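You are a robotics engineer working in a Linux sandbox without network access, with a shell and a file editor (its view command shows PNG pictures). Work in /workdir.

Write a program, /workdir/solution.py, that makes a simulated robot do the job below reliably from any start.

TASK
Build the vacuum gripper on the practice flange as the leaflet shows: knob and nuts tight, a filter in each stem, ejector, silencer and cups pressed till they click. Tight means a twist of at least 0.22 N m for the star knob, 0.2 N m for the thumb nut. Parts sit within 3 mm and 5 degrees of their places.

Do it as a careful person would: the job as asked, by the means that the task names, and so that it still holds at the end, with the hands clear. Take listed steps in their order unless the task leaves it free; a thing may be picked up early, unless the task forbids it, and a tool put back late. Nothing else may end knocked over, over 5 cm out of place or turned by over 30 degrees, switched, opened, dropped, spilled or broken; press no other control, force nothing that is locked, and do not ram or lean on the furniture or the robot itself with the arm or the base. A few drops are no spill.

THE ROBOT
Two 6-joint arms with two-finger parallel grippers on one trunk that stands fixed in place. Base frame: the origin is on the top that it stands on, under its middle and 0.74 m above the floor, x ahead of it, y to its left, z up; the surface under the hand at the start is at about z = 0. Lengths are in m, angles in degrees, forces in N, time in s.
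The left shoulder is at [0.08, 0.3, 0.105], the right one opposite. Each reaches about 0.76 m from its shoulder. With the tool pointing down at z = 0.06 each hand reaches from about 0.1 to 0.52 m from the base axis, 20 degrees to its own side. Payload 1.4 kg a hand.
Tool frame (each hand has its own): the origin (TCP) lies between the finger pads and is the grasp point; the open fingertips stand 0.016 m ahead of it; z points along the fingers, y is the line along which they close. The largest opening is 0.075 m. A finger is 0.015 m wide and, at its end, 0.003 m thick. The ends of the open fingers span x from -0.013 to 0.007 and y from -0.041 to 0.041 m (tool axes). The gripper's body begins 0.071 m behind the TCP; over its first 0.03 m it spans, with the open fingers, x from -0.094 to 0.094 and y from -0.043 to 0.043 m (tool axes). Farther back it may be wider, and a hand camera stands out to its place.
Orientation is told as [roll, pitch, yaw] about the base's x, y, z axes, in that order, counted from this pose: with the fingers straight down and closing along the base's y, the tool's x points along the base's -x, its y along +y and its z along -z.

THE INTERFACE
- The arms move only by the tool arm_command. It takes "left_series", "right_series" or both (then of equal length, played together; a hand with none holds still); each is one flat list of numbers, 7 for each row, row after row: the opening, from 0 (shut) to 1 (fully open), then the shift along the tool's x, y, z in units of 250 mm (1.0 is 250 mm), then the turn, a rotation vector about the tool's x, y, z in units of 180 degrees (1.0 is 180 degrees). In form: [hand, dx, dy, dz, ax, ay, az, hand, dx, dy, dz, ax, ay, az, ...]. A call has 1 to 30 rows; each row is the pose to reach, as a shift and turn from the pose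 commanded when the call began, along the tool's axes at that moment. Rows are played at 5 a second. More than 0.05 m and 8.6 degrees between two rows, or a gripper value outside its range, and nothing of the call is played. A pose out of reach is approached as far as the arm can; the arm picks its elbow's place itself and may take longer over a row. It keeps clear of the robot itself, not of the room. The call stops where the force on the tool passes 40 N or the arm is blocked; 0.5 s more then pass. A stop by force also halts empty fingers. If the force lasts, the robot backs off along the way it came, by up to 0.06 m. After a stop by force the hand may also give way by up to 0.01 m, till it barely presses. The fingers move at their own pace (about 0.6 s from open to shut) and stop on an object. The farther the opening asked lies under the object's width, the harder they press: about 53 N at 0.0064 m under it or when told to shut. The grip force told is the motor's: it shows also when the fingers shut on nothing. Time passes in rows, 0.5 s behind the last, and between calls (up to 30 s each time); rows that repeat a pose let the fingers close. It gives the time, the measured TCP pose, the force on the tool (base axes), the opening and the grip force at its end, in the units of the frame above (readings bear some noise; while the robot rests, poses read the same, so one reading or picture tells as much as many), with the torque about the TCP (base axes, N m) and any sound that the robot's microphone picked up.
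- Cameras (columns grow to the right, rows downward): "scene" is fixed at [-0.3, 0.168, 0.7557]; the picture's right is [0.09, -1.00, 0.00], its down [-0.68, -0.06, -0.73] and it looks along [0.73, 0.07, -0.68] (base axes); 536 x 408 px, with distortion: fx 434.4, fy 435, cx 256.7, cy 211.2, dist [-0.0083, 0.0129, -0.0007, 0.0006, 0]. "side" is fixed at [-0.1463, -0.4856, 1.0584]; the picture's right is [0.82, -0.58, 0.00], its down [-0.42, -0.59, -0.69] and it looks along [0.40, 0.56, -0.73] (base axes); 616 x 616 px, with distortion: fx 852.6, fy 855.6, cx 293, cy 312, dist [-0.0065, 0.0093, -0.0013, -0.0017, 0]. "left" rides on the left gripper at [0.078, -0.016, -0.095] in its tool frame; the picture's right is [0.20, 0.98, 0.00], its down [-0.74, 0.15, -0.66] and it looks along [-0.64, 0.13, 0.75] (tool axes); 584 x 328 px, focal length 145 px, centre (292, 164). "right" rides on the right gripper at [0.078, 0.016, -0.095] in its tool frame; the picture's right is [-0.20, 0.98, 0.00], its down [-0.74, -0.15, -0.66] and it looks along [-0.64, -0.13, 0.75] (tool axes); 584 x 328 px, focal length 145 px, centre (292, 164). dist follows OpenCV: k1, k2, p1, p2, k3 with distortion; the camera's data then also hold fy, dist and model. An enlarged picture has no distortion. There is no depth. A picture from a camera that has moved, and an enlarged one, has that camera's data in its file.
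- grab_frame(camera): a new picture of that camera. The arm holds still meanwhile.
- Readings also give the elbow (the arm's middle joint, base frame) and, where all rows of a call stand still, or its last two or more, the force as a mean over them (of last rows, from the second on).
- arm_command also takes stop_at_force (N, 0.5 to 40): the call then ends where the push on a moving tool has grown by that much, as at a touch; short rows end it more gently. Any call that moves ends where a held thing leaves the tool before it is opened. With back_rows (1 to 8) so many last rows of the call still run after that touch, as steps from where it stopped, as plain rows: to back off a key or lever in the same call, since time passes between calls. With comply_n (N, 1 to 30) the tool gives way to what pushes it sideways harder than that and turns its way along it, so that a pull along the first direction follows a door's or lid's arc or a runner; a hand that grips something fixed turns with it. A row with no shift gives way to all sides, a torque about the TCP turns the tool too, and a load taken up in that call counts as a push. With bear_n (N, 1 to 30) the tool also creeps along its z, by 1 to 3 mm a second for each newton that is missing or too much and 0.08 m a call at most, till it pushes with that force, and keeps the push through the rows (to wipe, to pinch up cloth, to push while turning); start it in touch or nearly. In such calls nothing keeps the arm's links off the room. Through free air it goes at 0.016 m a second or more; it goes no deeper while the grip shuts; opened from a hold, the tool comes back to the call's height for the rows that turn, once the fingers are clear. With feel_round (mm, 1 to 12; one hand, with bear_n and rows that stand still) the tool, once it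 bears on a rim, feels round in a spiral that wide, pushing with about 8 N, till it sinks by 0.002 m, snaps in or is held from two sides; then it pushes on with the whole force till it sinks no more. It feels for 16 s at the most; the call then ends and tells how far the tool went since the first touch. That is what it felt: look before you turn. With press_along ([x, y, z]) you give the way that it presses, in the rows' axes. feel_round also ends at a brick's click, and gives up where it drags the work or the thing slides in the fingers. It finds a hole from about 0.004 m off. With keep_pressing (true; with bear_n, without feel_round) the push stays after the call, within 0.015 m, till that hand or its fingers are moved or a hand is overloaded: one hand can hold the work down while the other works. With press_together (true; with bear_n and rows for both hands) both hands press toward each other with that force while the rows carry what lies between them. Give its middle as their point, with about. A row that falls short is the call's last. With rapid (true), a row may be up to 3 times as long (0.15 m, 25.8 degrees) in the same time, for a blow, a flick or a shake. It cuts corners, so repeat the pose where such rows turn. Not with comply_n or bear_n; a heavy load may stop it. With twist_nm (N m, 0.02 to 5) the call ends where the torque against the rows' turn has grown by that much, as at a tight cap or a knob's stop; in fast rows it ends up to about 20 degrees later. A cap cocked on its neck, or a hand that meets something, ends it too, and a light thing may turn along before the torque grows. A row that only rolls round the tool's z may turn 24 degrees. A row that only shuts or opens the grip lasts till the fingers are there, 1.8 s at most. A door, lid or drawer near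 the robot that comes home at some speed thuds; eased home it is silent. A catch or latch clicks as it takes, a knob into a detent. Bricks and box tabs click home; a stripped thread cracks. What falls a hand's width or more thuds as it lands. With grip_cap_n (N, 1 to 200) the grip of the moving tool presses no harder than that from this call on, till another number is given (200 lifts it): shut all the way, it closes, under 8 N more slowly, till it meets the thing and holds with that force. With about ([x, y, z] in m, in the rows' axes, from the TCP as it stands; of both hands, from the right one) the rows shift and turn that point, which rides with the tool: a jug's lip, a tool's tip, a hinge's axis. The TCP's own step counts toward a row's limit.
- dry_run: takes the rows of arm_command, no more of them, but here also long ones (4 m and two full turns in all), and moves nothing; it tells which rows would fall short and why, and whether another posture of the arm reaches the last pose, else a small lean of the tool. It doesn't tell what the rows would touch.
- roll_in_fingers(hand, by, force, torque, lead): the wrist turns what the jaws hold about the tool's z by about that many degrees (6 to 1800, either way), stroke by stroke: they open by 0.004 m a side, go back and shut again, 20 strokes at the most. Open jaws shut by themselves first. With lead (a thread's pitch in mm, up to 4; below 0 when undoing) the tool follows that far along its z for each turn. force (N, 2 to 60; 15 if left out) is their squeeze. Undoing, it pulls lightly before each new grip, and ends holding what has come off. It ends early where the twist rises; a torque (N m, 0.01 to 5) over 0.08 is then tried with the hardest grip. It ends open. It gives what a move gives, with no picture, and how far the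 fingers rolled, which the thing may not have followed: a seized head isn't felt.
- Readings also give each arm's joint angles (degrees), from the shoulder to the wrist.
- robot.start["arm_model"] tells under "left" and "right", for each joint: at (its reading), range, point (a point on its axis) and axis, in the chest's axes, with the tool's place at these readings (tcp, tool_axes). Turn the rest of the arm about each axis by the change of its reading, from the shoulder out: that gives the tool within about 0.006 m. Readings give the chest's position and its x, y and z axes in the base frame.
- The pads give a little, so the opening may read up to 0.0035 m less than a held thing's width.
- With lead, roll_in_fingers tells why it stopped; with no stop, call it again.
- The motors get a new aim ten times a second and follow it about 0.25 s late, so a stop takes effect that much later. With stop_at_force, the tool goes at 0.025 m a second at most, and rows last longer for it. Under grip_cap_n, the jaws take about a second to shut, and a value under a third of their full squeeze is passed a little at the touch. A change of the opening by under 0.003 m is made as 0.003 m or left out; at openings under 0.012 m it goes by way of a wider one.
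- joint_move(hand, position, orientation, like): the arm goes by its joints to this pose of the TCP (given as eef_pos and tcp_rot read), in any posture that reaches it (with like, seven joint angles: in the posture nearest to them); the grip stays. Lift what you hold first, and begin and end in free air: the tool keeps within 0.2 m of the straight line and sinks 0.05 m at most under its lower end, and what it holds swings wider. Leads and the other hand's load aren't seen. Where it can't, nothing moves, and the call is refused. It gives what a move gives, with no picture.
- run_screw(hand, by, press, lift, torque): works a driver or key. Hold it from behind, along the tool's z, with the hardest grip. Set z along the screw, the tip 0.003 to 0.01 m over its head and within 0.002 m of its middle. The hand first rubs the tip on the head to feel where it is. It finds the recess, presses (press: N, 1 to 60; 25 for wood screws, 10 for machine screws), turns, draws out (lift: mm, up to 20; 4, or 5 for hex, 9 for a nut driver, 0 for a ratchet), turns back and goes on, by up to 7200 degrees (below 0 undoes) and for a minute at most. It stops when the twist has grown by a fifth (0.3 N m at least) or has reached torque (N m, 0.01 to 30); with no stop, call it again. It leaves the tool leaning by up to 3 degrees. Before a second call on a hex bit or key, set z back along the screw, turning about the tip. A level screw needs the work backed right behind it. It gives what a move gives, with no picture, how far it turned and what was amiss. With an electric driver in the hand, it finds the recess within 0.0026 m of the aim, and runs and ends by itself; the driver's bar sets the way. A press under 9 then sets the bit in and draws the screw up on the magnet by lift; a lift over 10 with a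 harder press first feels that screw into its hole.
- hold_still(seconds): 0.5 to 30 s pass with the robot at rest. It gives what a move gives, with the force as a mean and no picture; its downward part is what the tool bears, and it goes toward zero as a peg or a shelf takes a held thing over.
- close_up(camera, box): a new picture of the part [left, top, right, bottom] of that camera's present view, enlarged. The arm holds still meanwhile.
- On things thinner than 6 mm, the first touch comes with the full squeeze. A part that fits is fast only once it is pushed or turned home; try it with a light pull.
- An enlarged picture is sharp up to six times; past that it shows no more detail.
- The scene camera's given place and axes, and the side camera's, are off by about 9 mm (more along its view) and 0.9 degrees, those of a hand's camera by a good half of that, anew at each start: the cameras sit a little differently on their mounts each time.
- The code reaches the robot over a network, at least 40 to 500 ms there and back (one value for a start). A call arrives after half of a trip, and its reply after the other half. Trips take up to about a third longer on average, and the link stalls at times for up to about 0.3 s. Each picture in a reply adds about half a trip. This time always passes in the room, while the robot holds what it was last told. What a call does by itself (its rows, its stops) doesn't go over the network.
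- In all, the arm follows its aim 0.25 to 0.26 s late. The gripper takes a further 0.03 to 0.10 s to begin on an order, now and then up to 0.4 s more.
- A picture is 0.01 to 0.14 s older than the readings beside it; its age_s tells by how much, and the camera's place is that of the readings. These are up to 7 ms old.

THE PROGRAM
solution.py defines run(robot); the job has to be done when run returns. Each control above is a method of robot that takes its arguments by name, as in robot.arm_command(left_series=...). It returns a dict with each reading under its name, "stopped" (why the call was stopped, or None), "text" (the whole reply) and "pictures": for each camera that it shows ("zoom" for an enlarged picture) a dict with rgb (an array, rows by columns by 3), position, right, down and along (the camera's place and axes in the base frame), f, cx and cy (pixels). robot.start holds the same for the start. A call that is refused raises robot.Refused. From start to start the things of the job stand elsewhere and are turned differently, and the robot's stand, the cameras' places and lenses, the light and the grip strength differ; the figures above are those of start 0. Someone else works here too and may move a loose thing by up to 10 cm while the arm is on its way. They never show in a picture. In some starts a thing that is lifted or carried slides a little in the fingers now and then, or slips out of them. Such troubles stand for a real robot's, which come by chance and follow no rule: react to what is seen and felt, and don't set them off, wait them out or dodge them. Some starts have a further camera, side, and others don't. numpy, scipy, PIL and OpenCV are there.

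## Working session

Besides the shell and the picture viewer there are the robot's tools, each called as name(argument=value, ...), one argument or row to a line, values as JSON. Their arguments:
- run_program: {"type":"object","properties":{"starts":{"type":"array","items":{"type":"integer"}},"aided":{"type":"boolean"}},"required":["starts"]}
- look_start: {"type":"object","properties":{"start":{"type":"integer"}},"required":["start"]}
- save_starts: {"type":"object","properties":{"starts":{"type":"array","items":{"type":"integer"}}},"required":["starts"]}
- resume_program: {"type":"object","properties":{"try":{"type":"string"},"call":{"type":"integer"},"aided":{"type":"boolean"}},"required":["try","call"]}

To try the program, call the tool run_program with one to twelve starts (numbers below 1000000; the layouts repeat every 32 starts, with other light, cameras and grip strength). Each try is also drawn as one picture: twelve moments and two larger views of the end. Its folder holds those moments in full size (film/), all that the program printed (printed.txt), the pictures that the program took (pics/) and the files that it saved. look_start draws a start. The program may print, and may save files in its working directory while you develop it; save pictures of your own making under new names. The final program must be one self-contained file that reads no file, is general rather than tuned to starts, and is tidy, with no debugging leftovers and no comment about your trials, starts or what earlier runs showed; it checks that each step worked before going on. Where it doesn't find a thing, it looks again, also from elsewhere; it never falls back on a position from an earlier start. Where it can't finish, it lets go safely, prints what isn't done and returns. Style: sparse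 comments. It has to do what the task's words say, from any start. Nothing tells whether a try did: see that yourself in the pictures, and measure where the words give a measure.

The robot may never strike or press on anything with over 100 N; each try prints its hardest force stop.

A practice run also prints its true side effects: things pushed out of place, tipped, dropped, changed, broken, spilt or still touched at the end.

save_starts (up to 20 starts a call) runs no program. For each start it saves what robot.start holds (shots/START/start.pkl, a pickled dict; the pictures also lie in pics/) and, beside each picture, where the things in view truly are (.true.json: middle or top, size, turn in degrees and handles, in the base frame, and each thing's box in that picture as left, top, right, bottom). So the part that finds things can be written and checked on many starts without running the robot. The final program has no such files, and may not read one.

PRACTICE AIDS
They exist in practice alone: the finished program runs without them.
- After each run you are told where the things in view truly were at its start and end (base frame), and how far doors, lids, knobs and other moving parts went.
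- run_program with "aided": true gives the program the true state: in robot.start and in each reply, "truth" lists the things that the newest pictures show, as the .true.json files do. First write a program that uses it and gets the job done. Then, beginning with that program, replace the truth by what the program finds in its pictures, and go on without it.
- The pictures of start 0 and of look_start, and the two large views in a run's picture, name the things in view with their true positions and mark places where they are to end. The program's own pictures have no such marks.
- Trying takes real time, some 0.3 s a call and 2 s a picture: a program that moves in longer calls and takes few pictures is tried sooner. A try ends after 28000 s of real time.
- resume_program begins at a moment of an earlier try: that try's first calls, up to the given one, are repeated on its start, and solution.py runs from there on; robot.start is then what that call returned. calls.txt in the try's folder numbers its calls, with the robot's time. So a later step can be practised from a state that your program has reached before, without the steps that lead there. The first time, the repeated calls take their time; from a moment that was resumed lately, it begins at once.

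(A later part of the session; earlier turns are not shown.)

View /workdir/v/a.png

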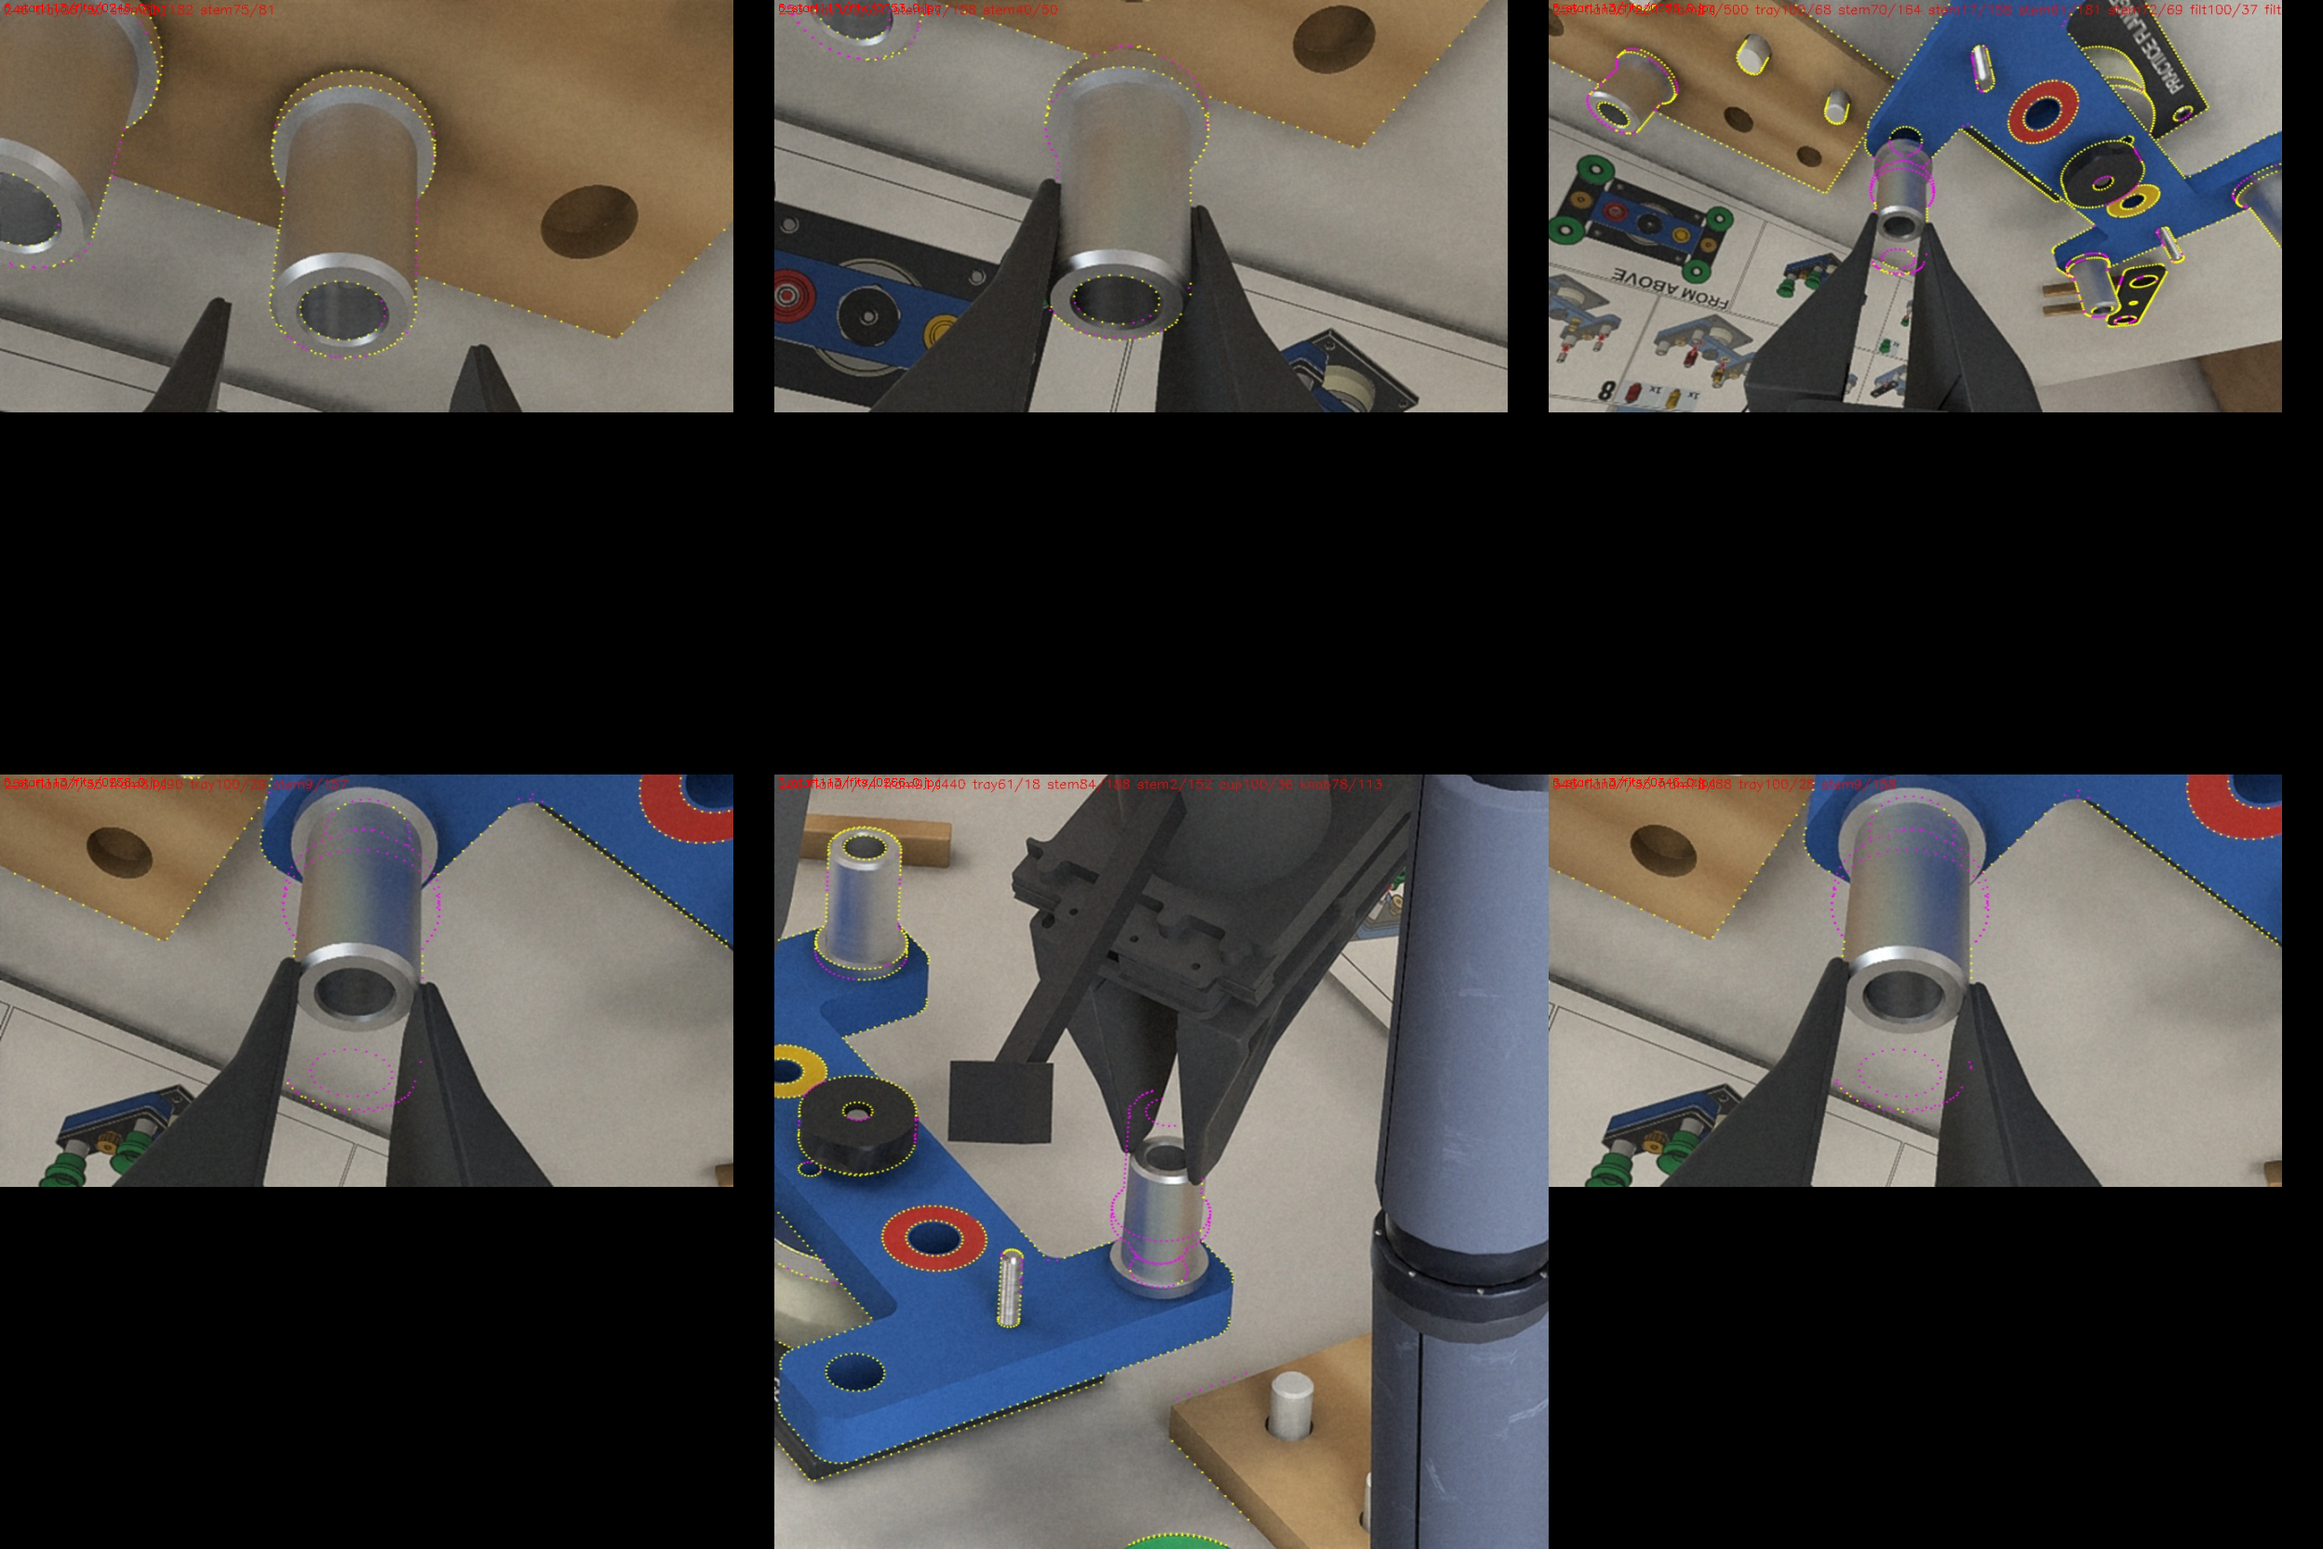

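```bash
cd /workdir; cat src/world.py
```

```text
# ---------------------------------------------------------------- one Kalman filter over arms, cameras and things

class Node:
    """A pose, local to a parent's; its six error terms are a shift and a turn in the parent's axes."""
    size = 6

    def __init__(self, local, parent=None):
        self.local, self.parent = local, parent

    @property
    def T(self):
        return self.local if self.parent is None else self.parent.T @ self.local

    @property
    def p(self):
        return self.T[:3, 3]

    def motion(self, n, at):
        """Shift (of the point at) and turn of this node for each term of the state."""
        J = np.zeros((6, n)) if self.parent is None else self.parent.motion(n, at)
        R = np.eye(3) if self.parent is None else self.parent.T[:3, :3]
        J[:, self.terms] = np.hstack([np.vstack([R, 0 * R]), turns(R.T, at - self.p)])
        return J

    def correct(self, x):
        self.local = nudged(self.local, x)


def turns(axes, arms):
    return np.hstack([np.cross(axes, arms), axes]).T


class Thing(Node):
    def __init__(self, kind, local, parent=None):
        super().__init__(local, parent)
        self.kind, self.shape = kind, SHAPES[kind]

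    def body(self):
        return Body(self.kind, self.T)


class Camera(Node):
    def __init__(self, name, picture, parent=None):
        self.name, self.lens = name, View(picture)
        self.mount = self.lens.T
        if parent:
            self.mount = pose(camera_place(name), parent.read[:3, :3].T @ self.lens.T[:3, :3])
            self.offset = self.lens.T[:3, 3] - apply(parent.read, camera_place(name))
        super().__init__(self.mount, parent)

    def reading(self, view):
        """The tool's reading when a hand's picture was taken; the two differ by an offset in base axes."""
        T = view.T @ inv(self.mount)
        self.offset += 0.3 * np.clip(T[:3, 3] - self.parent.read[:3, 3] - self.offset, -0.0005, 0.0005)
        return pose(T[:3, 3] - self.offset, T[:3, :3])

    def box(self, points, most):
        """The part of the picture that holds the points, enlarged so many times at most."""
        lens = self.lens
        size = np.array([lens.w, lens.h])
        uv = np.clip(lens.pixels(apply(inv(self.T), points)), 0, size)
        extent = size * np.clip((np.ptp(uv, axis=0) / size).max(), 1 / most, 1)
        corner = np.clip((uv.min(0) + uv.max(0) - extent) / 2, 0, size - extent)
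        return [int(round(v)) for v in (*corner, *(corner + extent))]


MID = np.radians([0, 45, 80, 45, 0, 0])
STRAIGHTEST = math.radians(22)
MASSES = np.array([[0, 0, 0, 0], [1, 0.8, 0.4, 0.7], [0, 1.4, 0.7, 1.2], [0, 0, 2.4, 4.2], [0, 0, 0, 10], [0, 0, 0, 0]])
WOBBLE = np.diag(spread(0.9, 0.8, 0.2, 0.2))


class Tool(Node):
    """The true tool pose. Terms: a shift that the joints make up, the base's lean, the joints' offsets,
    gains and sags, and a wobble that fades as the arm moves."""
    size = 30
    prior = np.concatenate([np.diag(spread(3.5, 3.5, 0.8, 0.6)), np.radians([1.0, 1.0, 1.2, 2.5, 1.8, 2]), np.full(6, 0.004),
                            np.radians([0, 0.7, 0.7, 0.7, 0.5, 0]), WOBBLE])

    def __init__(self, hand, read, q):
        super().__init__(None)
        self.hand, self.values = hand, np.zeros(self.size)
        self.set_reading(read, q)

    def first_spread(self):
        """Whatever the joints' errors, the tool starts within millimetres of its reading."""
        S = np.diag(self.prior)
        S[:3, 3:24] -= self.own_motion(self.p)[:3, 3:24] * self.prior[3:24]
        return S

    def joint_terms(self, q):
        points, axes, T = chain(self.hand, q)
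        J = turns(axes, T[:3, 3] - points)
        shift = np.linalg.solve(J.T @ J + 0.011 ** 2 * np.eye(6), J.T[:, :3])
        arms = MASSES @ np.vstack([points[2:5], apply(T, [-CRANK, 0, -0.1])]) - MASSES.sum(1)[:, None] * points
        sag = arms[:, 0] * axes[:, 1] - arms[:, 1] * axes[:, 0]
        return np.hstack([shift, np.zeros((6, 3)), np.eye(6), np.diag(q - MID), np.diag(sag)])

    def true_joints(self, q):
        return q + self.joint_terms(q) @ self.values[:24]

    def model(self, q):
        T = forward(self.hand, self.true_joints(q))
        return nudged(nudged(T, np.r_[0, 0, 0, self.values[3:6]], foot(self.hand)), self.values[24:])

    def set_reading(self, read, q):
        self.read, self.q = read, q
        self.local = self.model(q) @ inv(forward(self.hand, q)) @ read

    def joints_for(self, T):
        """The joint readings at which the tool truly has this pose, or None."""
        goal = inverse(self.hand, nudged(nudged(T, -self.values[24:]), np.r_[0, 0, 0, -self.values[3:6]], foot(self.hand)))
        if goal is None or goal[2] < STRAIGHTEST:
            return None
        q = goal + max(0, 0.8 - goal[2]) * np.array([0, -0.5, 1, -0.5, 0, 0])
        for turn in range(24):
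            miss = goal - self.true_joints(q)
            q = q + (miss if turn < 5 else miss / 2)
            if np.abs(miss).max() < 3e-4:
                return q
        return None

    def own_motion(self, at):
        points, axes, _ = chain(self.hand, self.true_joints(self.q))
        J = turns(axes, at - points) @ self.joint_terms(self.q)
        J[:, 3:6] = turns(np.eye(3), at - foot(self.hand))
        return np.hstack([J, np.eye(6)[:, :3], turns(np.eye(3), at - self.p)])

    def motion(self, n, at):
        J = np.zeros((6, n))
        J[:, self.terms] = self.own_motion(at)
        return J

    def correct(self, x):
        self.values = self.values + x
        self.set_reading(self.read, self.q)


class Belief:
    def __init__(self):
        self.nodes, self.P = [], np.zeros((0, 0))

    def add(self, node, spread):
        n = len(self.P)
        node.terms = slice(n, n + node.size)
        self.nodes.append(node)
        self.P = np.pad(self.P, (0, node.size))
        self.loosen(node, spread)
        return node

    def loosen(self, node, spread):
        self.P[node.terms, node.terms] += spread @ spread.T

    def remove(self, node):
        keep = np.r_[:node.terms.start, node.terms.stop:len(self.P)]
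        self.P, self.nodes = self.P[np.ix_(keep, keep)], [n for n in self.nodes if n is not node]
        for later in self.nodes:
            if later.terms.start > node.terms.start:
                later.terms = slice(later.terms.start - node.size, later.terms.stop - node.size)

    def sighted(self, node, camera, oblong):
        """A new node on the table was placed by a camera's picture, so it shares that camera's errors."""
        J, sight = camera.motion(len(self.P), node.p), node.p - camera.p
        A = np.eye(len(self.P))
        A[node.terms] += np.vstack([J[:3] - np.outer(sight / sight[2], J[2]), 0 * J[:2], oblong * J[5]])
        self.P = A @ self.P @ A.T

    def attach(self, node, parent, local, spread):
        node.parent, node.local = parent, local
        self.P[node.terms], self.P[:, node.terms] = 0, 0
        self.loosen(node, spread)

    def moved(self, tool, read, q):
        way = np.abs(q - tool.q) @ [0.45, 0.45, 0.35, 0.2, 0.15, 0.08]
        keep = math.exp(-way / 0.25 - 0.03 * min(1.0, way / 0.002))
        wobble = slice(tool.terms.stop - 6, tool.terms.stop)
        self.P[wobble] *= keep
        self.P[:, wobble] *= keep
        self.P[wobble, wobble] += np.diag((1 - keep ** 2) * WOBBLE ** 2)
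        tool.values[-6:] *= keep
        tool.set_reading(read, q)

    def relative(self, node, other):
        n = len(self.P)
        return node.motion(n, node.p) - other.motion(n, node.p)

    def doubt(self, node, other):
        """How far, at one sigma, a node's place may be off as seen from another."""
        J = self.relative(node, other)[:3]
        return math.sqrt(np.linalg.eigvalsh(J @ self.P @ J.T)[-1])

    def fit(self, view, things, others, wide):
        """Fits things to a view within the present doubt; the result can then be accepted."""
        camera = view.camera
        view.T = camera.T
        J = np.vstack([self.relative(t, camera) for t in things])
        C = J @ self.P @ J.T
        for k, thing in enumerate(things):
            sight = np.r_[thing.p - camera.p, 0, 0, 0]
            floor = spread(0.08, 0.08, 0.1, 0.05)
            C[6 * k:6 * k + 6, 6 * k:6 * k + 6] += floor @ floor + np.outer(sight, sight) * 0.002 ** 2
        root = np.linalg.cholesky(C)
        fit = Fit(view, [t.body() for t in things], root, others, wide)
        fit.gain = np.linalg.solve(root, J @ self.P).T
        return fit

    def accept(self, fit):
        x = fit.gain @ fit.x
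        self.P = self.P - fit.gain @ (np.eye(len(fit.x)) - fit.cov) @ fit.gain.T
        for node in self.nodes:
            node.correct(x[node.terms])
```

```bash
cd /workdir; cat src/arm.py
```

```text
# ---------------------------------------------------------------- the arms and the cameras

OPENING = 0.075
SHAKE = np.radians([0.8, 0.8, -1.0, 1.0, 0.5, 0.5])
FRICTION = np.radians([0.2, 0.35, 0.35, 0.35, 0.2, 0.2])
STIFFNESS = np.array([80, 80, 80, 10, 10, 10.0])
PRESSES = (19, 21.5, 24, 26.5, 29, 31)
FADE = [1.1, -1.0, 0.9, -0.8, 0.7, -0.6, 0.5, -0.35, 0.2, 0, 0]
LEAFLET = pose([0, 0, 0.139], rx(math.radians(60)))
WALL = pose([0, 0.51, 0])


def shares(hand, a, b, pace):
    """Shares of the way between two joint vectors that keep each row within the robot's limits."""
    n = 8 if np.abs(a - b).max() > 0.1 else 1
    probes = [forward(hand, a + (b - a) * k / n) for k in range(n + 1)]
    steps = np.array([gap(A, B) for A, B in zip(probes, probes[1:])])
    rows = max(np.linalg.norm(steps[:, :3], axis=1).max() / 0.04, np.linalg.norm(steps[:, 3:], axis=1).max() / 0.135)
    n = max(1, math.ceil(n * rows / pace))
    return np.arange(1, n + 1) / n


class Arm:
    def __init__(self, cell, hand):
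        self.cell, self.hand, self.grip, self.held, self.parked, self.refused = cell, hand, 1.0, None, False, []
        belief, start = cell.belief, cell.robot.start
        self.tool = Tool(hand, *self.reading(start))
        belief.add(self.tool, self.tool.first_spread())
        self.camera = belief.add(Camera(hand, start['pictures'][hand], self.tool), spread(3.5, 3.5, 0.5, 0.5))
        self.fingers = [belief.add(Thing(kind, np.eye(4), self.tool), spread(0.1)) for kind in ('finger+', 'finger-')]
        self.take(start)
        self.bias = np.zeros(6)
        self.resume()

    def reading(self, reply):
        h = self.hand
        read, told = pose(reply[h + '_eef_pos'], rpy_to_R(reply[h + '_tcp_rot'])), joints_of(h, reply[h + '_joint angles'])
        q = inverse(h, read)
        return read, q if q is not None and np.abs(q - told).max() < 0.01 else told

    def take(self, reply):
        h = self.hand
        self.cell.belief.moved(self.tool, *self.reading(reply))
        self.width = reply[h + '_gripper_width']
        self.force, self.torque = np.array(reply[h + '_wrist_force']), np.array(reply[h + '_wrist_torque'])
        for finger, sign in zip(self.fingers, (1, -1)):
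            finger.local[1, 3] = sign * self.width / 2

    def resume(self):
        """The robot has taken its measured pose for the commanded one."""
        self.command, self.aim = self.tool.read, self.tool.q - self.bias

    @property
    def T(self):
        return self.tool.T

    def bearing(self, p):
        return math.atan2(p[1] - foot(self.hand)[1], p[0] - foot(self.hand)[0])

    def away(self, p):
        return math.hypot(*(p - foot(self.hand))[:2])

    def balls(self):
        return np.vstack([*link_balls(self.hand, self.tool.q), placed(self.T, body_balls(self.hand))])

    def twist(self, p):
        """Torque on the tool about the upright through a point."""
        return float((self.torque + np.cross(self.tool.p - p, self.force))[2])

    def joints(self, T):
        q = self.tool.joints_for(T)
        if q is None or (q < LOW).any() or (q > HIGH).any():
            raise Trouble('a pose lies out of reach')
        return q

    def play(self, path, width=None, **options):
        """Commands a row for each joint vector, more where they lie far apart. True if a twist ended it."""
        if width is not None:
            self.grip = min(1.0, width / OPENING)
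        rows, pace = [], 2 if options.get('rapid') else 1
        for a, b in zip([self.aim, *path], path):
            rows += [a + (b - a) * s for s in shares(self.hand, a + self.bias, b + self.bias, pace)]
        for k in range(0, len(rows), 30):
            series = []
            for q in rows[k:k + 30]:
                D = inv(self.command) @ forward(self.hand, q + self.bias)
                series += [self.grip, *(D[:3, 3] / 0.25), *(rotvec(D[:3, :3]) / math.pi)]
            reply = self.cell.call('arm_command', **{self.hand + '_series': [round(float(v), 6) for v in series]}, **options)
            self.command, self.aim = forward(self.hand, q + self.bias), q
            stopped = reply['stopped'] or reply.get(self.hand + ' hand out of reach, approached as far as the arm can')
            if stopped:
                if 'measured one' not in stopped:
                    self.take_stand(reply)
                if 'would meet' in stopped:
                    self.refused.append(q)
                self.resume()
                if 'twist_nm' in options and 'torque' in stopped:
                    return True
                raise Trouble(f'the arm stopped ({stopped})')
        if self.held and self.width < 0.6 * PARTS[self.held.kind].width:
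            raise Trouble(f'the {self.held.kind} left the fingers')
        return False

    def take_stand(self, reply):
        """Makes the measured pose the commanded one, after a call that left the two apart."""
        h = self.hand
        with contextlib.suppress(Trouble):
            self.cell.call('joint_move', hand=h, position=reply[h + '_eef_pos'], orientation=reply[h + '_tcp_rot'], like=reply[h + '_joint angles'])

    def straight(self, T, step):
        start = self.tool.model(self.aim)
        d = gap(start, T)
        n = max(1, math.ceil(max(np.linalg.norm(d[:3]) / step, np.linalg.norm(d[3:]) / 0.1)))
        return [self.joints(between(start, T, k / n)) for k in range(1, n + 1)]

    def line(self, T, step=0.012):
        """A straight move, each joint led by as much as its friction holds it back."""
        path = self.straight(T, step)
        lead = FRICTION * np.tanh((path[-1] - self.tool.q) / FRICTION)
        self.play([q + lead for q in path + path[-1:]])

    def off(self, T):
        return np.linalg.norm(gap(self.T, T)[:3] * [1, 1, 0.4])

    def settle(self, T, within, tries=2):
        """Goes to a near pose with a fading shake, which leaves the joints in the middle of their friction."""
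        for _ in range(tries):
            if self.off(T) < within:
                return
            *path, q = self.straight(T, 0.012)
            self.play(path + [q + a * SHAKE for a in FADE])
            miss = 0.7 * np.clip(q - self.tool.q, -0.03, 0.03)
            self.bias, self.aim = self.bias + miss, self.aim - miss

    def set_width(self, width, **options):
        self.play([self.aim], width, **options)

    def rise(self, height):
        """Goes up, drawing back as far as its reach demands."""
        back = rz(self.bearing(self.tool.p))[:, 0]
        for drawn in np.arange(0, 0.1, 0.005):
            T = nudged(raised(self.T, height), np.r_[-drawn * back, 0, 0, 0])
            q = self.tool.joints_for(T)
            if q is not None and (q < HIGH).all() and (q > LOW).all():
                return self.line(T)
        self.play([self.aim - [0, height / 0.35, 0, 0, 0, 0]])

    def give(self, q, at):
        """How far the joints' springs yield for each newton that pushes up at a point."""
        points, axes, _ = chain(self.hand, q)
        return -turns(axes, at - points)[2] / STIFFNESS

    def can_press(self, T, at):
        """Whether the command for the hardest push from a pose stays near it, and clear of the arm itself."""
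        q = self.tool.joints_for(T)
        if q is None:
            return False
        far = q + PRESSES[-1] * self.give(q, at)
        clear = apart(placed(forward(self.hand, far), body_balls(self.hand)), link_balls(self.hand, far)[0]) > 0.022
        return clear and abs(far - q)[3:5].max() < 0.35 and (far > LOW).all() and (far < HIGH).all()

    def press(self, at):
        """Pushes down at a point with growing force, through the joints' springs, till a click."""
        rest, before = self.tool.q - self.bias, 0
        give = self.give(rest, at)
        for force in PRESSES:
            self.play([rest + f * give for f in (*np.arange(before + 4, force, 4), force, force)])
            before = force
            note('press', force, self.force, self.width, self.cell.heard)
            if self.cell.clicked():
                break
        self.play([rest + f * give for f in (0.6 * before, 0.3 * before, 0)])


class Cell:
    """The robot, and what it believes about itself and the things around it."""

    def __init__(self, robot):
        self.robot, self.belief, self.things, self.heard = robot, Belief(), [], []
        self.leaflets = [pose([x, 0.26, 0]) for x in (-0.06, 0.09)]
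        pictures = robot.start['pictures']
        self.arms = [Arm(self, hand) for hand in SIDE]
        self.fixed = [self.belief.add(Camera(name, pictures[name]), spread(6, 6, 0.6, 0.6)) for name in ('side', 'scene') if name in pictures]

    def call(self, name, **arguments):
        try:
            reply = getattr(self.robot, name)(**arguments)
        except self.robot.Refused as refusal:
            raise Trouble(f'{name} was refused ({refusal})') from None
        if 'left_eef_pos' in reply:
            for arm in self.arms:
                arm.take(reply)
        if reply.get('heard'):
            self.heard.append(str(reply['heard']))
        return reply

    def clicked(self):
        return any('snap' in sound or 'click' in sound for sound in self.heard)

    def add(self, kind, local, parent, doubt):
        self.things.append(self.belief.add(Thing(kind, local, parent), doubt))
        return self.things[-1]

    def forget(self, thing):
        for rider in [t for t in self.things if t.parent is thing]:
            self.forget(rider)
        self.things.remove(thing)
        self.belief.remove(thing)

    def all(self, kind):
        return [t for t in self.things if t.kind == kind]

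    def furniture(self):
        """The arms' plinths, the wall behind the flange, and the leaflet wherever it may stand."""
        bodies = [Body('plinth', pose(foot(hand) * [1, 1, 0])) for hand in SIDE]
        for flange in self.all('flange'):
            bodies += [Body('wall', flange.T @ WALL)] + [Body('leaflet', flange.T @ T @ LEAFLET) for T in self.leaflets]
        return bodies

    def hands(self, but=()):
        return [b for arm in self.arms for b in [f.body() for f in arm.fingers if f not in but] + [Body('palm', arm.T)]]

    def view(self, camera, picture):
        view = View(picture, camera.lens.white)
        if camera.parent:
            self.belief.moved(camera.parent, camera.reading(view), camera.parent.q)
        view.camera, view.T = camera, camera.T
        spheres = [MAST] + [link_balls(a.hand, a.tool.q)[0] if a.camera is camera else a.balls() for a in self.arms]
        view.blocked = view.outlines(rims(np.vstack(spheres), camera.p, 0.008))
        return view

    def snap(self, camera, at=None, radius=0.05):
        if at is None:
            return self.view(camera, self.call('grab_frame', camera=camera.name)['pictures'][camera.name])
        box = camera.box(at + radius * np.vstack([np.eye(3), -np.eye(3)]), 6)
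        return self.view(camera, self.call('close_up', camera=camera.name, box=box)['pictures']['zoom'])

    def in_view(self, view, scale=0.0):
        """The things in the picture that show with at least so many pixels to the millimetre."""
        def shows(thing):
            C = apply(inv(view.T) @ thing.T, thing.shape.points)
            return ((C[:, 2] > 0.03) & view.free(view.pixels(C)) & (view.f[0] * MM > scale * np.linalg.norm(C, axis=1))).any()
        return [t for t in self.things if shows(t)]

    def fit(self, view, things, wide=True):
        others = [t.body() for t in self.in_view(view) if t not in things]
        return self.belief.fit(view, things, others + self.hands(things), wide)

    def match(self, view, suspect=None, play=None, things=None):
        """Takes in what the view shows, and gives the support of each thing that should show; none has any in an unsound fit.
        A suspect thing may have shifted by the given play."""
        things = things or self.in_view(view, 0.3)
        if not things:
            return {}
        fit = self.fit(view, things)
        k = things.index(suspect) if suspect in things else None
        if k is not None and fit.count[k] >= 12 and fit.support[k] < 0.8:
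            before = self.belief.P.copy()
            self.belief.loosen(suspect, play)
            other = self.fit(view, things)
            note('   loosened', suspect.kind, '%.2f -> %.2f' % (fit.support[k], other.support[k]))
            if other.sound() and other.support[k] > max(0.55, fit.support[k] + 0.15):
                fit = other
            else:
                self.belief.P = before
        draw(fit, things)
        if fit.sound():
            self.belief.accept(fit)
            view.T = view.camera.T
        return {t: s * fit.sound() for t, s, n in zip(things, fit.support, fit.count) if n >= 12}

    def look(self, camera, at=None, radius=0.05, **options):
        return self.match(self.snap(camera, at, radius), **options)
```

```bash
cd /workdir; cat src/vision.py
```

```text
# ---------------------------------------------------------------- fitting shapes to pictures

# Weights on red, green and blue under which a thing reads higher than what lies around it; the colours come first,
# and the last two may read higher or lower.
CUES = {'blue': (-1, 0, 1), 'green': (-0.5, 1, -0.5), 'yellow': (0.5, 0.5, -1), 'wood': (1.2, 0, -1.2), 'red': (1, -1, 0),
        'dark': (-0.33, -0.33, -0.33), 'hole': (-0.4, -0.4, -0.6), 'light': (0.33, 0.33, 0.33), 'white': (0.2, 0.2, 0.8),
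        'any': (0.33, 0.33, 0.33)}
CUE_NAMES = list(CUES)
DARK, WHITE, ANY = (CUE_NAMES.index(name) for name in ('dark', 'white', 'any'))


class Body:
    """A shape at a pose."""

    def __init__(self, kind, T):
        self.kind, self.T, self.shape = kind, T, SHAPES[kind]

    def pieces(self):
        return [apply(self.T, s.outline[0]) for s in self.shape.solids]

    def middle(self):
        return apply(self.T, (self.shape.bottom + self.shape.top) / 2 * UP)

    def floor(self):
        return np.vstack(self.pieces())[:, 2].min()


def table_white(rgb):
    px = rgb.reshape(-1, 3)[::7].astype(float)
    level = px.mean(1)
    px = px[(np.ptp(px, axis=1) < 0.25 * level) & (level > 0.55 * np.percentile(level, 90))]
    return np.median(px, axis=0)


class View:
    def __init__(self, picture, white=None):
        self.rgb = picture['rgb']
        self.h, self.w = self.rgb.shape[:2]
        self.f = np.array([picture['f'], picture.get('fy') or picture['f']], float)
        self.c = np.array([picture['cx'], picture['cy']], float) - 0.5
        dist = picture.get('dist')
        if dist is not None and np.any(dist):
            K = np.array([[self.f[0], 0, self.c[0]], [0, self.f[1], self.c[1]], [0, 0, 1]])
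            self.rgb = cv2.undistort(self.rgb, K, np.array(dist, float))
        u, _, v = np.linalg.svd(np.array([picture['right'], picture['down'], picture['along']], float).T)
        self.T = pose(picture['position'], u @ v)
        self.white = table_white(self.rgb) if white is None else white
        self.image = (self.rgb / self.white).astype(np.float32)
        self.blocked = np.zeros((self.h, self.w), bool)
        self.slopes = {}

    def pixels(self, C):
        return C[..., :2] / np.maximum(C[..., 2:], 1e-3) * self.f + self.c

    def project(self, P):
        return self.pixels(apply(inv(self.T), P))

    def rays(self, uv):
        d = (np.asarray(uv, float) - self.c) / self.f
        return np.concatenate([d, np.ones_like(d[..., :1])], -1) @ self.T[:3, :3].T

    def on_level(self, uv, z):
        d = self.rays(uv)
        return self.T[:3, 3] + d * ((z - self.T[2, 3]) / np.minimum(d[..., 2:], -1e-3))

    def free(self, uv, margin=2):
        u, v = uv[..., 0], uv[..., 1]
        ok = (u > margin) & (v > margin) & (u < self.w - 1 - margin) & (v < self.h - 1 - margin)
        return ok & ~self.blocked[np.clip(v, 0, self.h - 1).astype(int), np.clip(u, 0, self.w - 1).astype(int)]

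    def outlines(self, groups):
        """A mask of the convex outlines of groups of points."""
        mask, back = np.zeros((self.h, self.w), np.uint8), inv(self.T)
        for points in groups:
            C = apply(back, points)
            C = C[C[:, 2] > 0.02]
            if len(C) > 2:
                cv2.fillConvexPoly(mask, cv2.convexHull(np.clip(self.pixels(C), -3e4, 3e4).round().astype(np.int32)), 1)
        return mask > 0

    def slope(self, cue, blur):
        """Gradient of a cue, scaled so that a sharp step reads as its height."""
        if (cue, blur) not in self.slopes:
            g = cv2.GaussianBlur(self.image @ np.float32(CUES[CUE_NAMES[cue]]), (0, 0), blur)
            k = 2.5 * math.hypot(blur, 1.0) / 8
            self.slopes[cue, blur] = np.dstack([cv2.Sobel(g, -1, 1, 0), cv2.Sobel(g, -1, 0, 1)]) * k
        return self.slopes[cue, blur]

    def falls(self, uv, normal, cues, blur):
        """How much each sample's cue falls along its normal; uv is samples by trials by 2."""
        out = np.zeros(uv.shape[:2], np.float32)
        for cue in np.unique(cues):
            pick = cues == cue
            g = cv2.remap(self.slope(cue, blur), uv[pick].astype(np.float32), None, cv2.INTER_LINEAR)
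            n = normal[pick][:, None, :].astype(np.float32)
            along = -(g[..., 0] * n[..., 0] + g[..., 1] * n[..., 1])
            across = np.abs(g[..., 0] * n[..., 1] - g[..., 1] * n[..., 0])
            out[pick] = np.maximum((np.abs(along) if cue >= WHITE else along) - 0.7 * across, 0)
        return out


def first_hits(things, eye, dirs):
    """For rays eye + t * dirs: t of the first solid met, and a number for its thing and cue."""
    depth, owner = np.full(len(dirs), np.inf), np.full(len(dirs), -1)
    steps = np.linspace(0.002, 0.998, 24)
    for k, thing in enumerate(things):
        back = inv(thing.T)
        e, D = apply(back, eye), dirs @ back[:3, :3].T
        dd = (D * D).sum(1)
        for solid in thing.shape.solids:
            mid = D @ (solid.centre - e) / dd
            half = solid.size ** 2 - ((e + D * mid[:, None] - solid.centre) ** 2).sum(1)
            near = np.flatnonzero((half > 0) & (mid > 0))
            if not len(near):
                continue
            d, half, mid = D[near], np.sqrt(half[near] / dd[near]), mid[near]
            dz = np.where(np.abs(d[:, 2]) < 1e-6, 1e-6, d[:, 2])
            ta, tb = (solid.z0 - e[2]) / dz, (solid.z1 - e[2]) / dz
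            lo, hi = np.maximum(np.minimum(ta, tb), mid - half), np.minimum(np.maximum(ta, tb), mid + half)
            t = lo[:, None] + (hi - lo)[:, None] * steps
            t = np.where(solid.inside(e + d[:, None] * t[..., None]) & (hi > lo)[:, None], t, np.inf).min(1)
            nearer = t < depth[near]
            depth[near[nearer]] = t[nearer]
            owner[near[nearer]] = 16 * k + (CUE_NAMES.index(solid.cue) if solid.cue else 15)
    return depth, owner


def visible_edges(view, thing, scene, most=500):
    """The thing's edges that the view shows: points in its own frame, outward normals in the picture, cues."""
    things = [thing] + [t for t in scene if t is not thing]
    eye, to_camera = view.T[:3, 3], inv(view.T) @ thing.T
    own_eye = apply(inv(thing.T), eye)
    parts = [(s.cue, *s.edges(own_eye), None) for s in thing.shape.solids if s.cue] + thing.shape.marks
    P, T = joined([p[1:3] for p in parts])
    cues = np.concatenate([np.full(len(p[1]), CUE_NAMES.index(p[0])) for p in parts])
    out = np.concatenate([np.zeros_like(p[1]) if p[3] is None else p[3] for p in parts])
    C = apply(to_camera, P)
    uv = view.pixels(C)
    keep = (C[:, 2] > 0.02) & view.free(uv)
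    P, T, cues, out, C, uv = (a[keep] for a in (P, T, cues, out, C, uv))
    if not len(P):
        return P, uv, cues
    along = view.pixels(apply(to_camera, P + 1e-4 * T)) - uv
    normal = along[:, ::-1] * [1, -1] / (np.linalg.norm(along, axis=1, keepdims=True) + 1e-9)
    side = normal * (0.45 * MM * view.f[0] / C[:, 2:])
    depth, owner = first_hits(things, eye, view.rays(np.concatenate([uv - side, uv + side])))
    depth, owner = depth.reshape(2, -1), owner.reshape(2, -1)
    is_mark = out.any(1)
    mine = owner == cues
    grain = 5 * MM * C[:, 2] / np.linalg.norm(C, axis=1)
    behind = np.where(mine[0], depth[1], depth[0]) > C[:, 2] - 0.3 * grain
    front = np.where(mine[0], depth[0], depth[1]) > C[:, 2] - 2 * grain
    beyond = np.where(mine[0], owner[1], owner[0])
    beyond = np.where(beyond < 0, 15, beyond % 16)
    outline = (mine[0] != mine[1]) & behind & front & ((beyond != cues) | (cues == ANY))
    keep = np.where(is_mark, (depth.min(0) > C[:, 2] - 0.5 * grain) & ((own_eye[2] > P[:, 2]) == (P[:, 2] > 0)), outline)
    outward = ((view.pixels(apply(to_camera, P + 1e-4 * out)) - uv) * normal).sum(1) > 0
    borrow = ~is_mark & np.isin(cues, (DARK, WHITE)) & (beyond < DARK)
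    normal = normal * np.where(np.where(is_mark, outward, mine[0]) != borrow, 1, -1)[:, None]
    cues = np.where(borrow, beyond, cues)
    keep = np.flatnonzero(keep)
    if len(keep) > most:
        keep = keep[np.linspace(0, len(keep) - 1, most).astype(int)]
    return P[keep], normal[keep], cues[keep]


def pixel_motion(view, P):
    """Pixels of world points and their change with the points' places."""
    C = apply(inv(view.T), P)
    A = np.zeros((len(P), 2, 3))
    A[:, 0, 0], A[:, 1, 1] = view.f[0] / C[:, 2], view.f[1] / C[:, 2]
    A[:, :, 2] = -view.f * C[:, :2] / C[:, 2:] ** 2
    return view.pixels(C), A @ view.T[:3, :3].T


def twist_motion(A, arms):
    return np.concatenate([A, np.cross(arms[:, None, :], A)], 2)


def strength(fall):
    fall = np.maximum(fall - 0.02, 0)
    return fall / (fall + 0.08)


def search(view, uv, normal, cues, J, trials=1500):
    """The change x (unit normal prior) whose pixel shifts J x put the most samples on edges."""
    rng = np.random.default_rng(0)
    if len(uv) > 260:
        pick = np.linspace(0, len(uv) - 1, 260).astype(int)
        uv, normal, cues, J = uv[pick], normal[pick], cues[pick], J[pick]
    _, gain, axes = np.linalg.svd(J.reshape(-1, J.shape[2]) / math.sqrt(len(J)), full_matrices=False)
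    X = rng.normal(size=(trials, len(gain))) * np.where(np.arange(len(gain)) < 2, 1.3, 0.8) @ axes
    X[0] = 0
    blur = min([b for b in (1, 1.5, 2, 3, 4, 6) if b > gain[0] / 8] + [8])
    while True:
        moved = uv[:, None] + np.moveaxis(J @ X.T, 2, 1)
        score = strength(view.falls(moved, normal, cues, blur)).mean(0) - 0.004 * (X * X).sum(1)
        best = X[np.argsort(-score)[:12]]
        if blur == 1 and len(X) < trials:
            return best[0]
        scatter = np.minimum(1.0 * blur / np.maximum(gain, 1e-6), 0.5)
        X = np.repeat(best, 40, 0) + (rng.normal(size=(480, len(gain))) * scatter) @ axes
        X[::40] = best
        blur = max([b for b in (1.5, 2, 3, 4, 6) if b < 0.7 * blur] + [1])


def settle(view, uv, normal, cues, J, x, pulls):
    """Robust least squares from the change x on: the new x, its covariance, and which samples lie on edges."""
    offsets = np.arange(-5, 5.01, 0.5)
    fall = view.falls(uv[:, None] + normal[:, None] * offsets[:, None], normal, cues, 1)
    a, b, c = fall[:, :-2], fall[:, 1:-1], fall[:, 2:]
    peak = np.where((b >= a) & (b > c) & (b > 0.35 * fall.max(1, keepdims=True)), strength(b), 0)
    where = offsets[1:-1] + 0.25 * (a - c) / np.minimum(a - 2 * b + c, -1e-6)
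    N = (normal[:, :, None] * J).sum(1)
    share = min(1.0, 60 / len(uv))
    step = np.zeros(len(x))
    rows = np.arange(len(uv))
    for width in (2.5, 2.0, 1.5, 1.2, 1.0, 1.0):
        like = peak / (1 + ((where - (N @ step)[:, None]) / width) ** 2) ** 2
        k = like.argmax(1)
        weight, target = like[rows, k] * pulls, np.where(like[rows, k] > 0, where[rows, k], 0)
        H = N.T @ (N * (weight * share / 0.5 ** 2)[:, None]) + np.eye(len(x))
        step = np.linalg.solve(H, N.T @ (weight * share / 0.5 ** 2 * target) - x)
    found = (peak[rows, k] > 0.25) & (np.abs(target - N @ step) < 1.5)
    return x + step, np.linalg.inv(H), found


class Fit:
    """Moves bodies by spread @ x (six rows each: shift and turn; x is unit normal) till their edges meet the picture's.
    A body's support is the share of its visible edges that were found; bodies with little support don't pull."""

    def __init__(self, view, bodies, spread, others=(), wide=True):
        self.view, self.bodies, scene = view, bodies, list(bodies) + list(others)
        self.spreads = spread.reshape(len(bodies), 6, -1)
        self.starts = [b.T for b in bodies]
        self.x, self.cov = np.zeros(spread.shape[1]), np.eye(spread.shape[1])
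        self.support, self.count = np.zeros(len(bodies)), np.zeros(len(bodies), int)
        pulls = np.ones(len(bodies))
        for turn in range(3):
            if turn < 2:
                self.edges = [visible_edges(view, b, scene) for b in bodies]
            uv, normal, cues, J, whose = self.samples()
            if len(uv) < 8:
                return
            if turn == 0 and wide:
                self.place(search(view, uv, normal, cues, J))
                continue
            x, self.cov, self.found = settle(view, uv, normal, cues, J, self.x, pulls[whose])
            self.place(x)
            self.count = np.bincount(whose, minlength=len(bodies))
            self.support = np.bincount(whose, self.found, len(bodies)) / np.maximum(self.count, 1)
            pulls = self.support > 0.25

    def sound(self):
        pulls = self.support > 0.25
        found = self.support[pulls] @ self.count[pulls]
        return found >= max(20, 0.55 * self.count[pulls].sum(), 0.25 * self.count.sum())

    def place(self, x):
        self.x = x
        for body, start, spread in zip(self.bodies, self.starts, self.spreads):
            body.T = nudged(start, spread @ x)

    def samples(self):
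        out = []
        for k, (body, spread, (P, normal, cues)) in enumerate(zip(self.bodies, self.spreads, self.edges)):
            P = apply(body.T, P)
            uv, A = pixel_motion(self.view, P)
            out.append((uv, normal, cues, twist_motion(A, P - body.T[:3, 3]) @ spread, np.full(len(P), k)))
        return joined(out)


def spread(xy=0.0, z=0.0, tilt=0.0, yaw=0.0):
    """Spread of a pose, from mm and degrees."""
    return np.diag([xy * MM, xy * MM, z * MM, *np.radians([tilt, tilt, yaw])])
```

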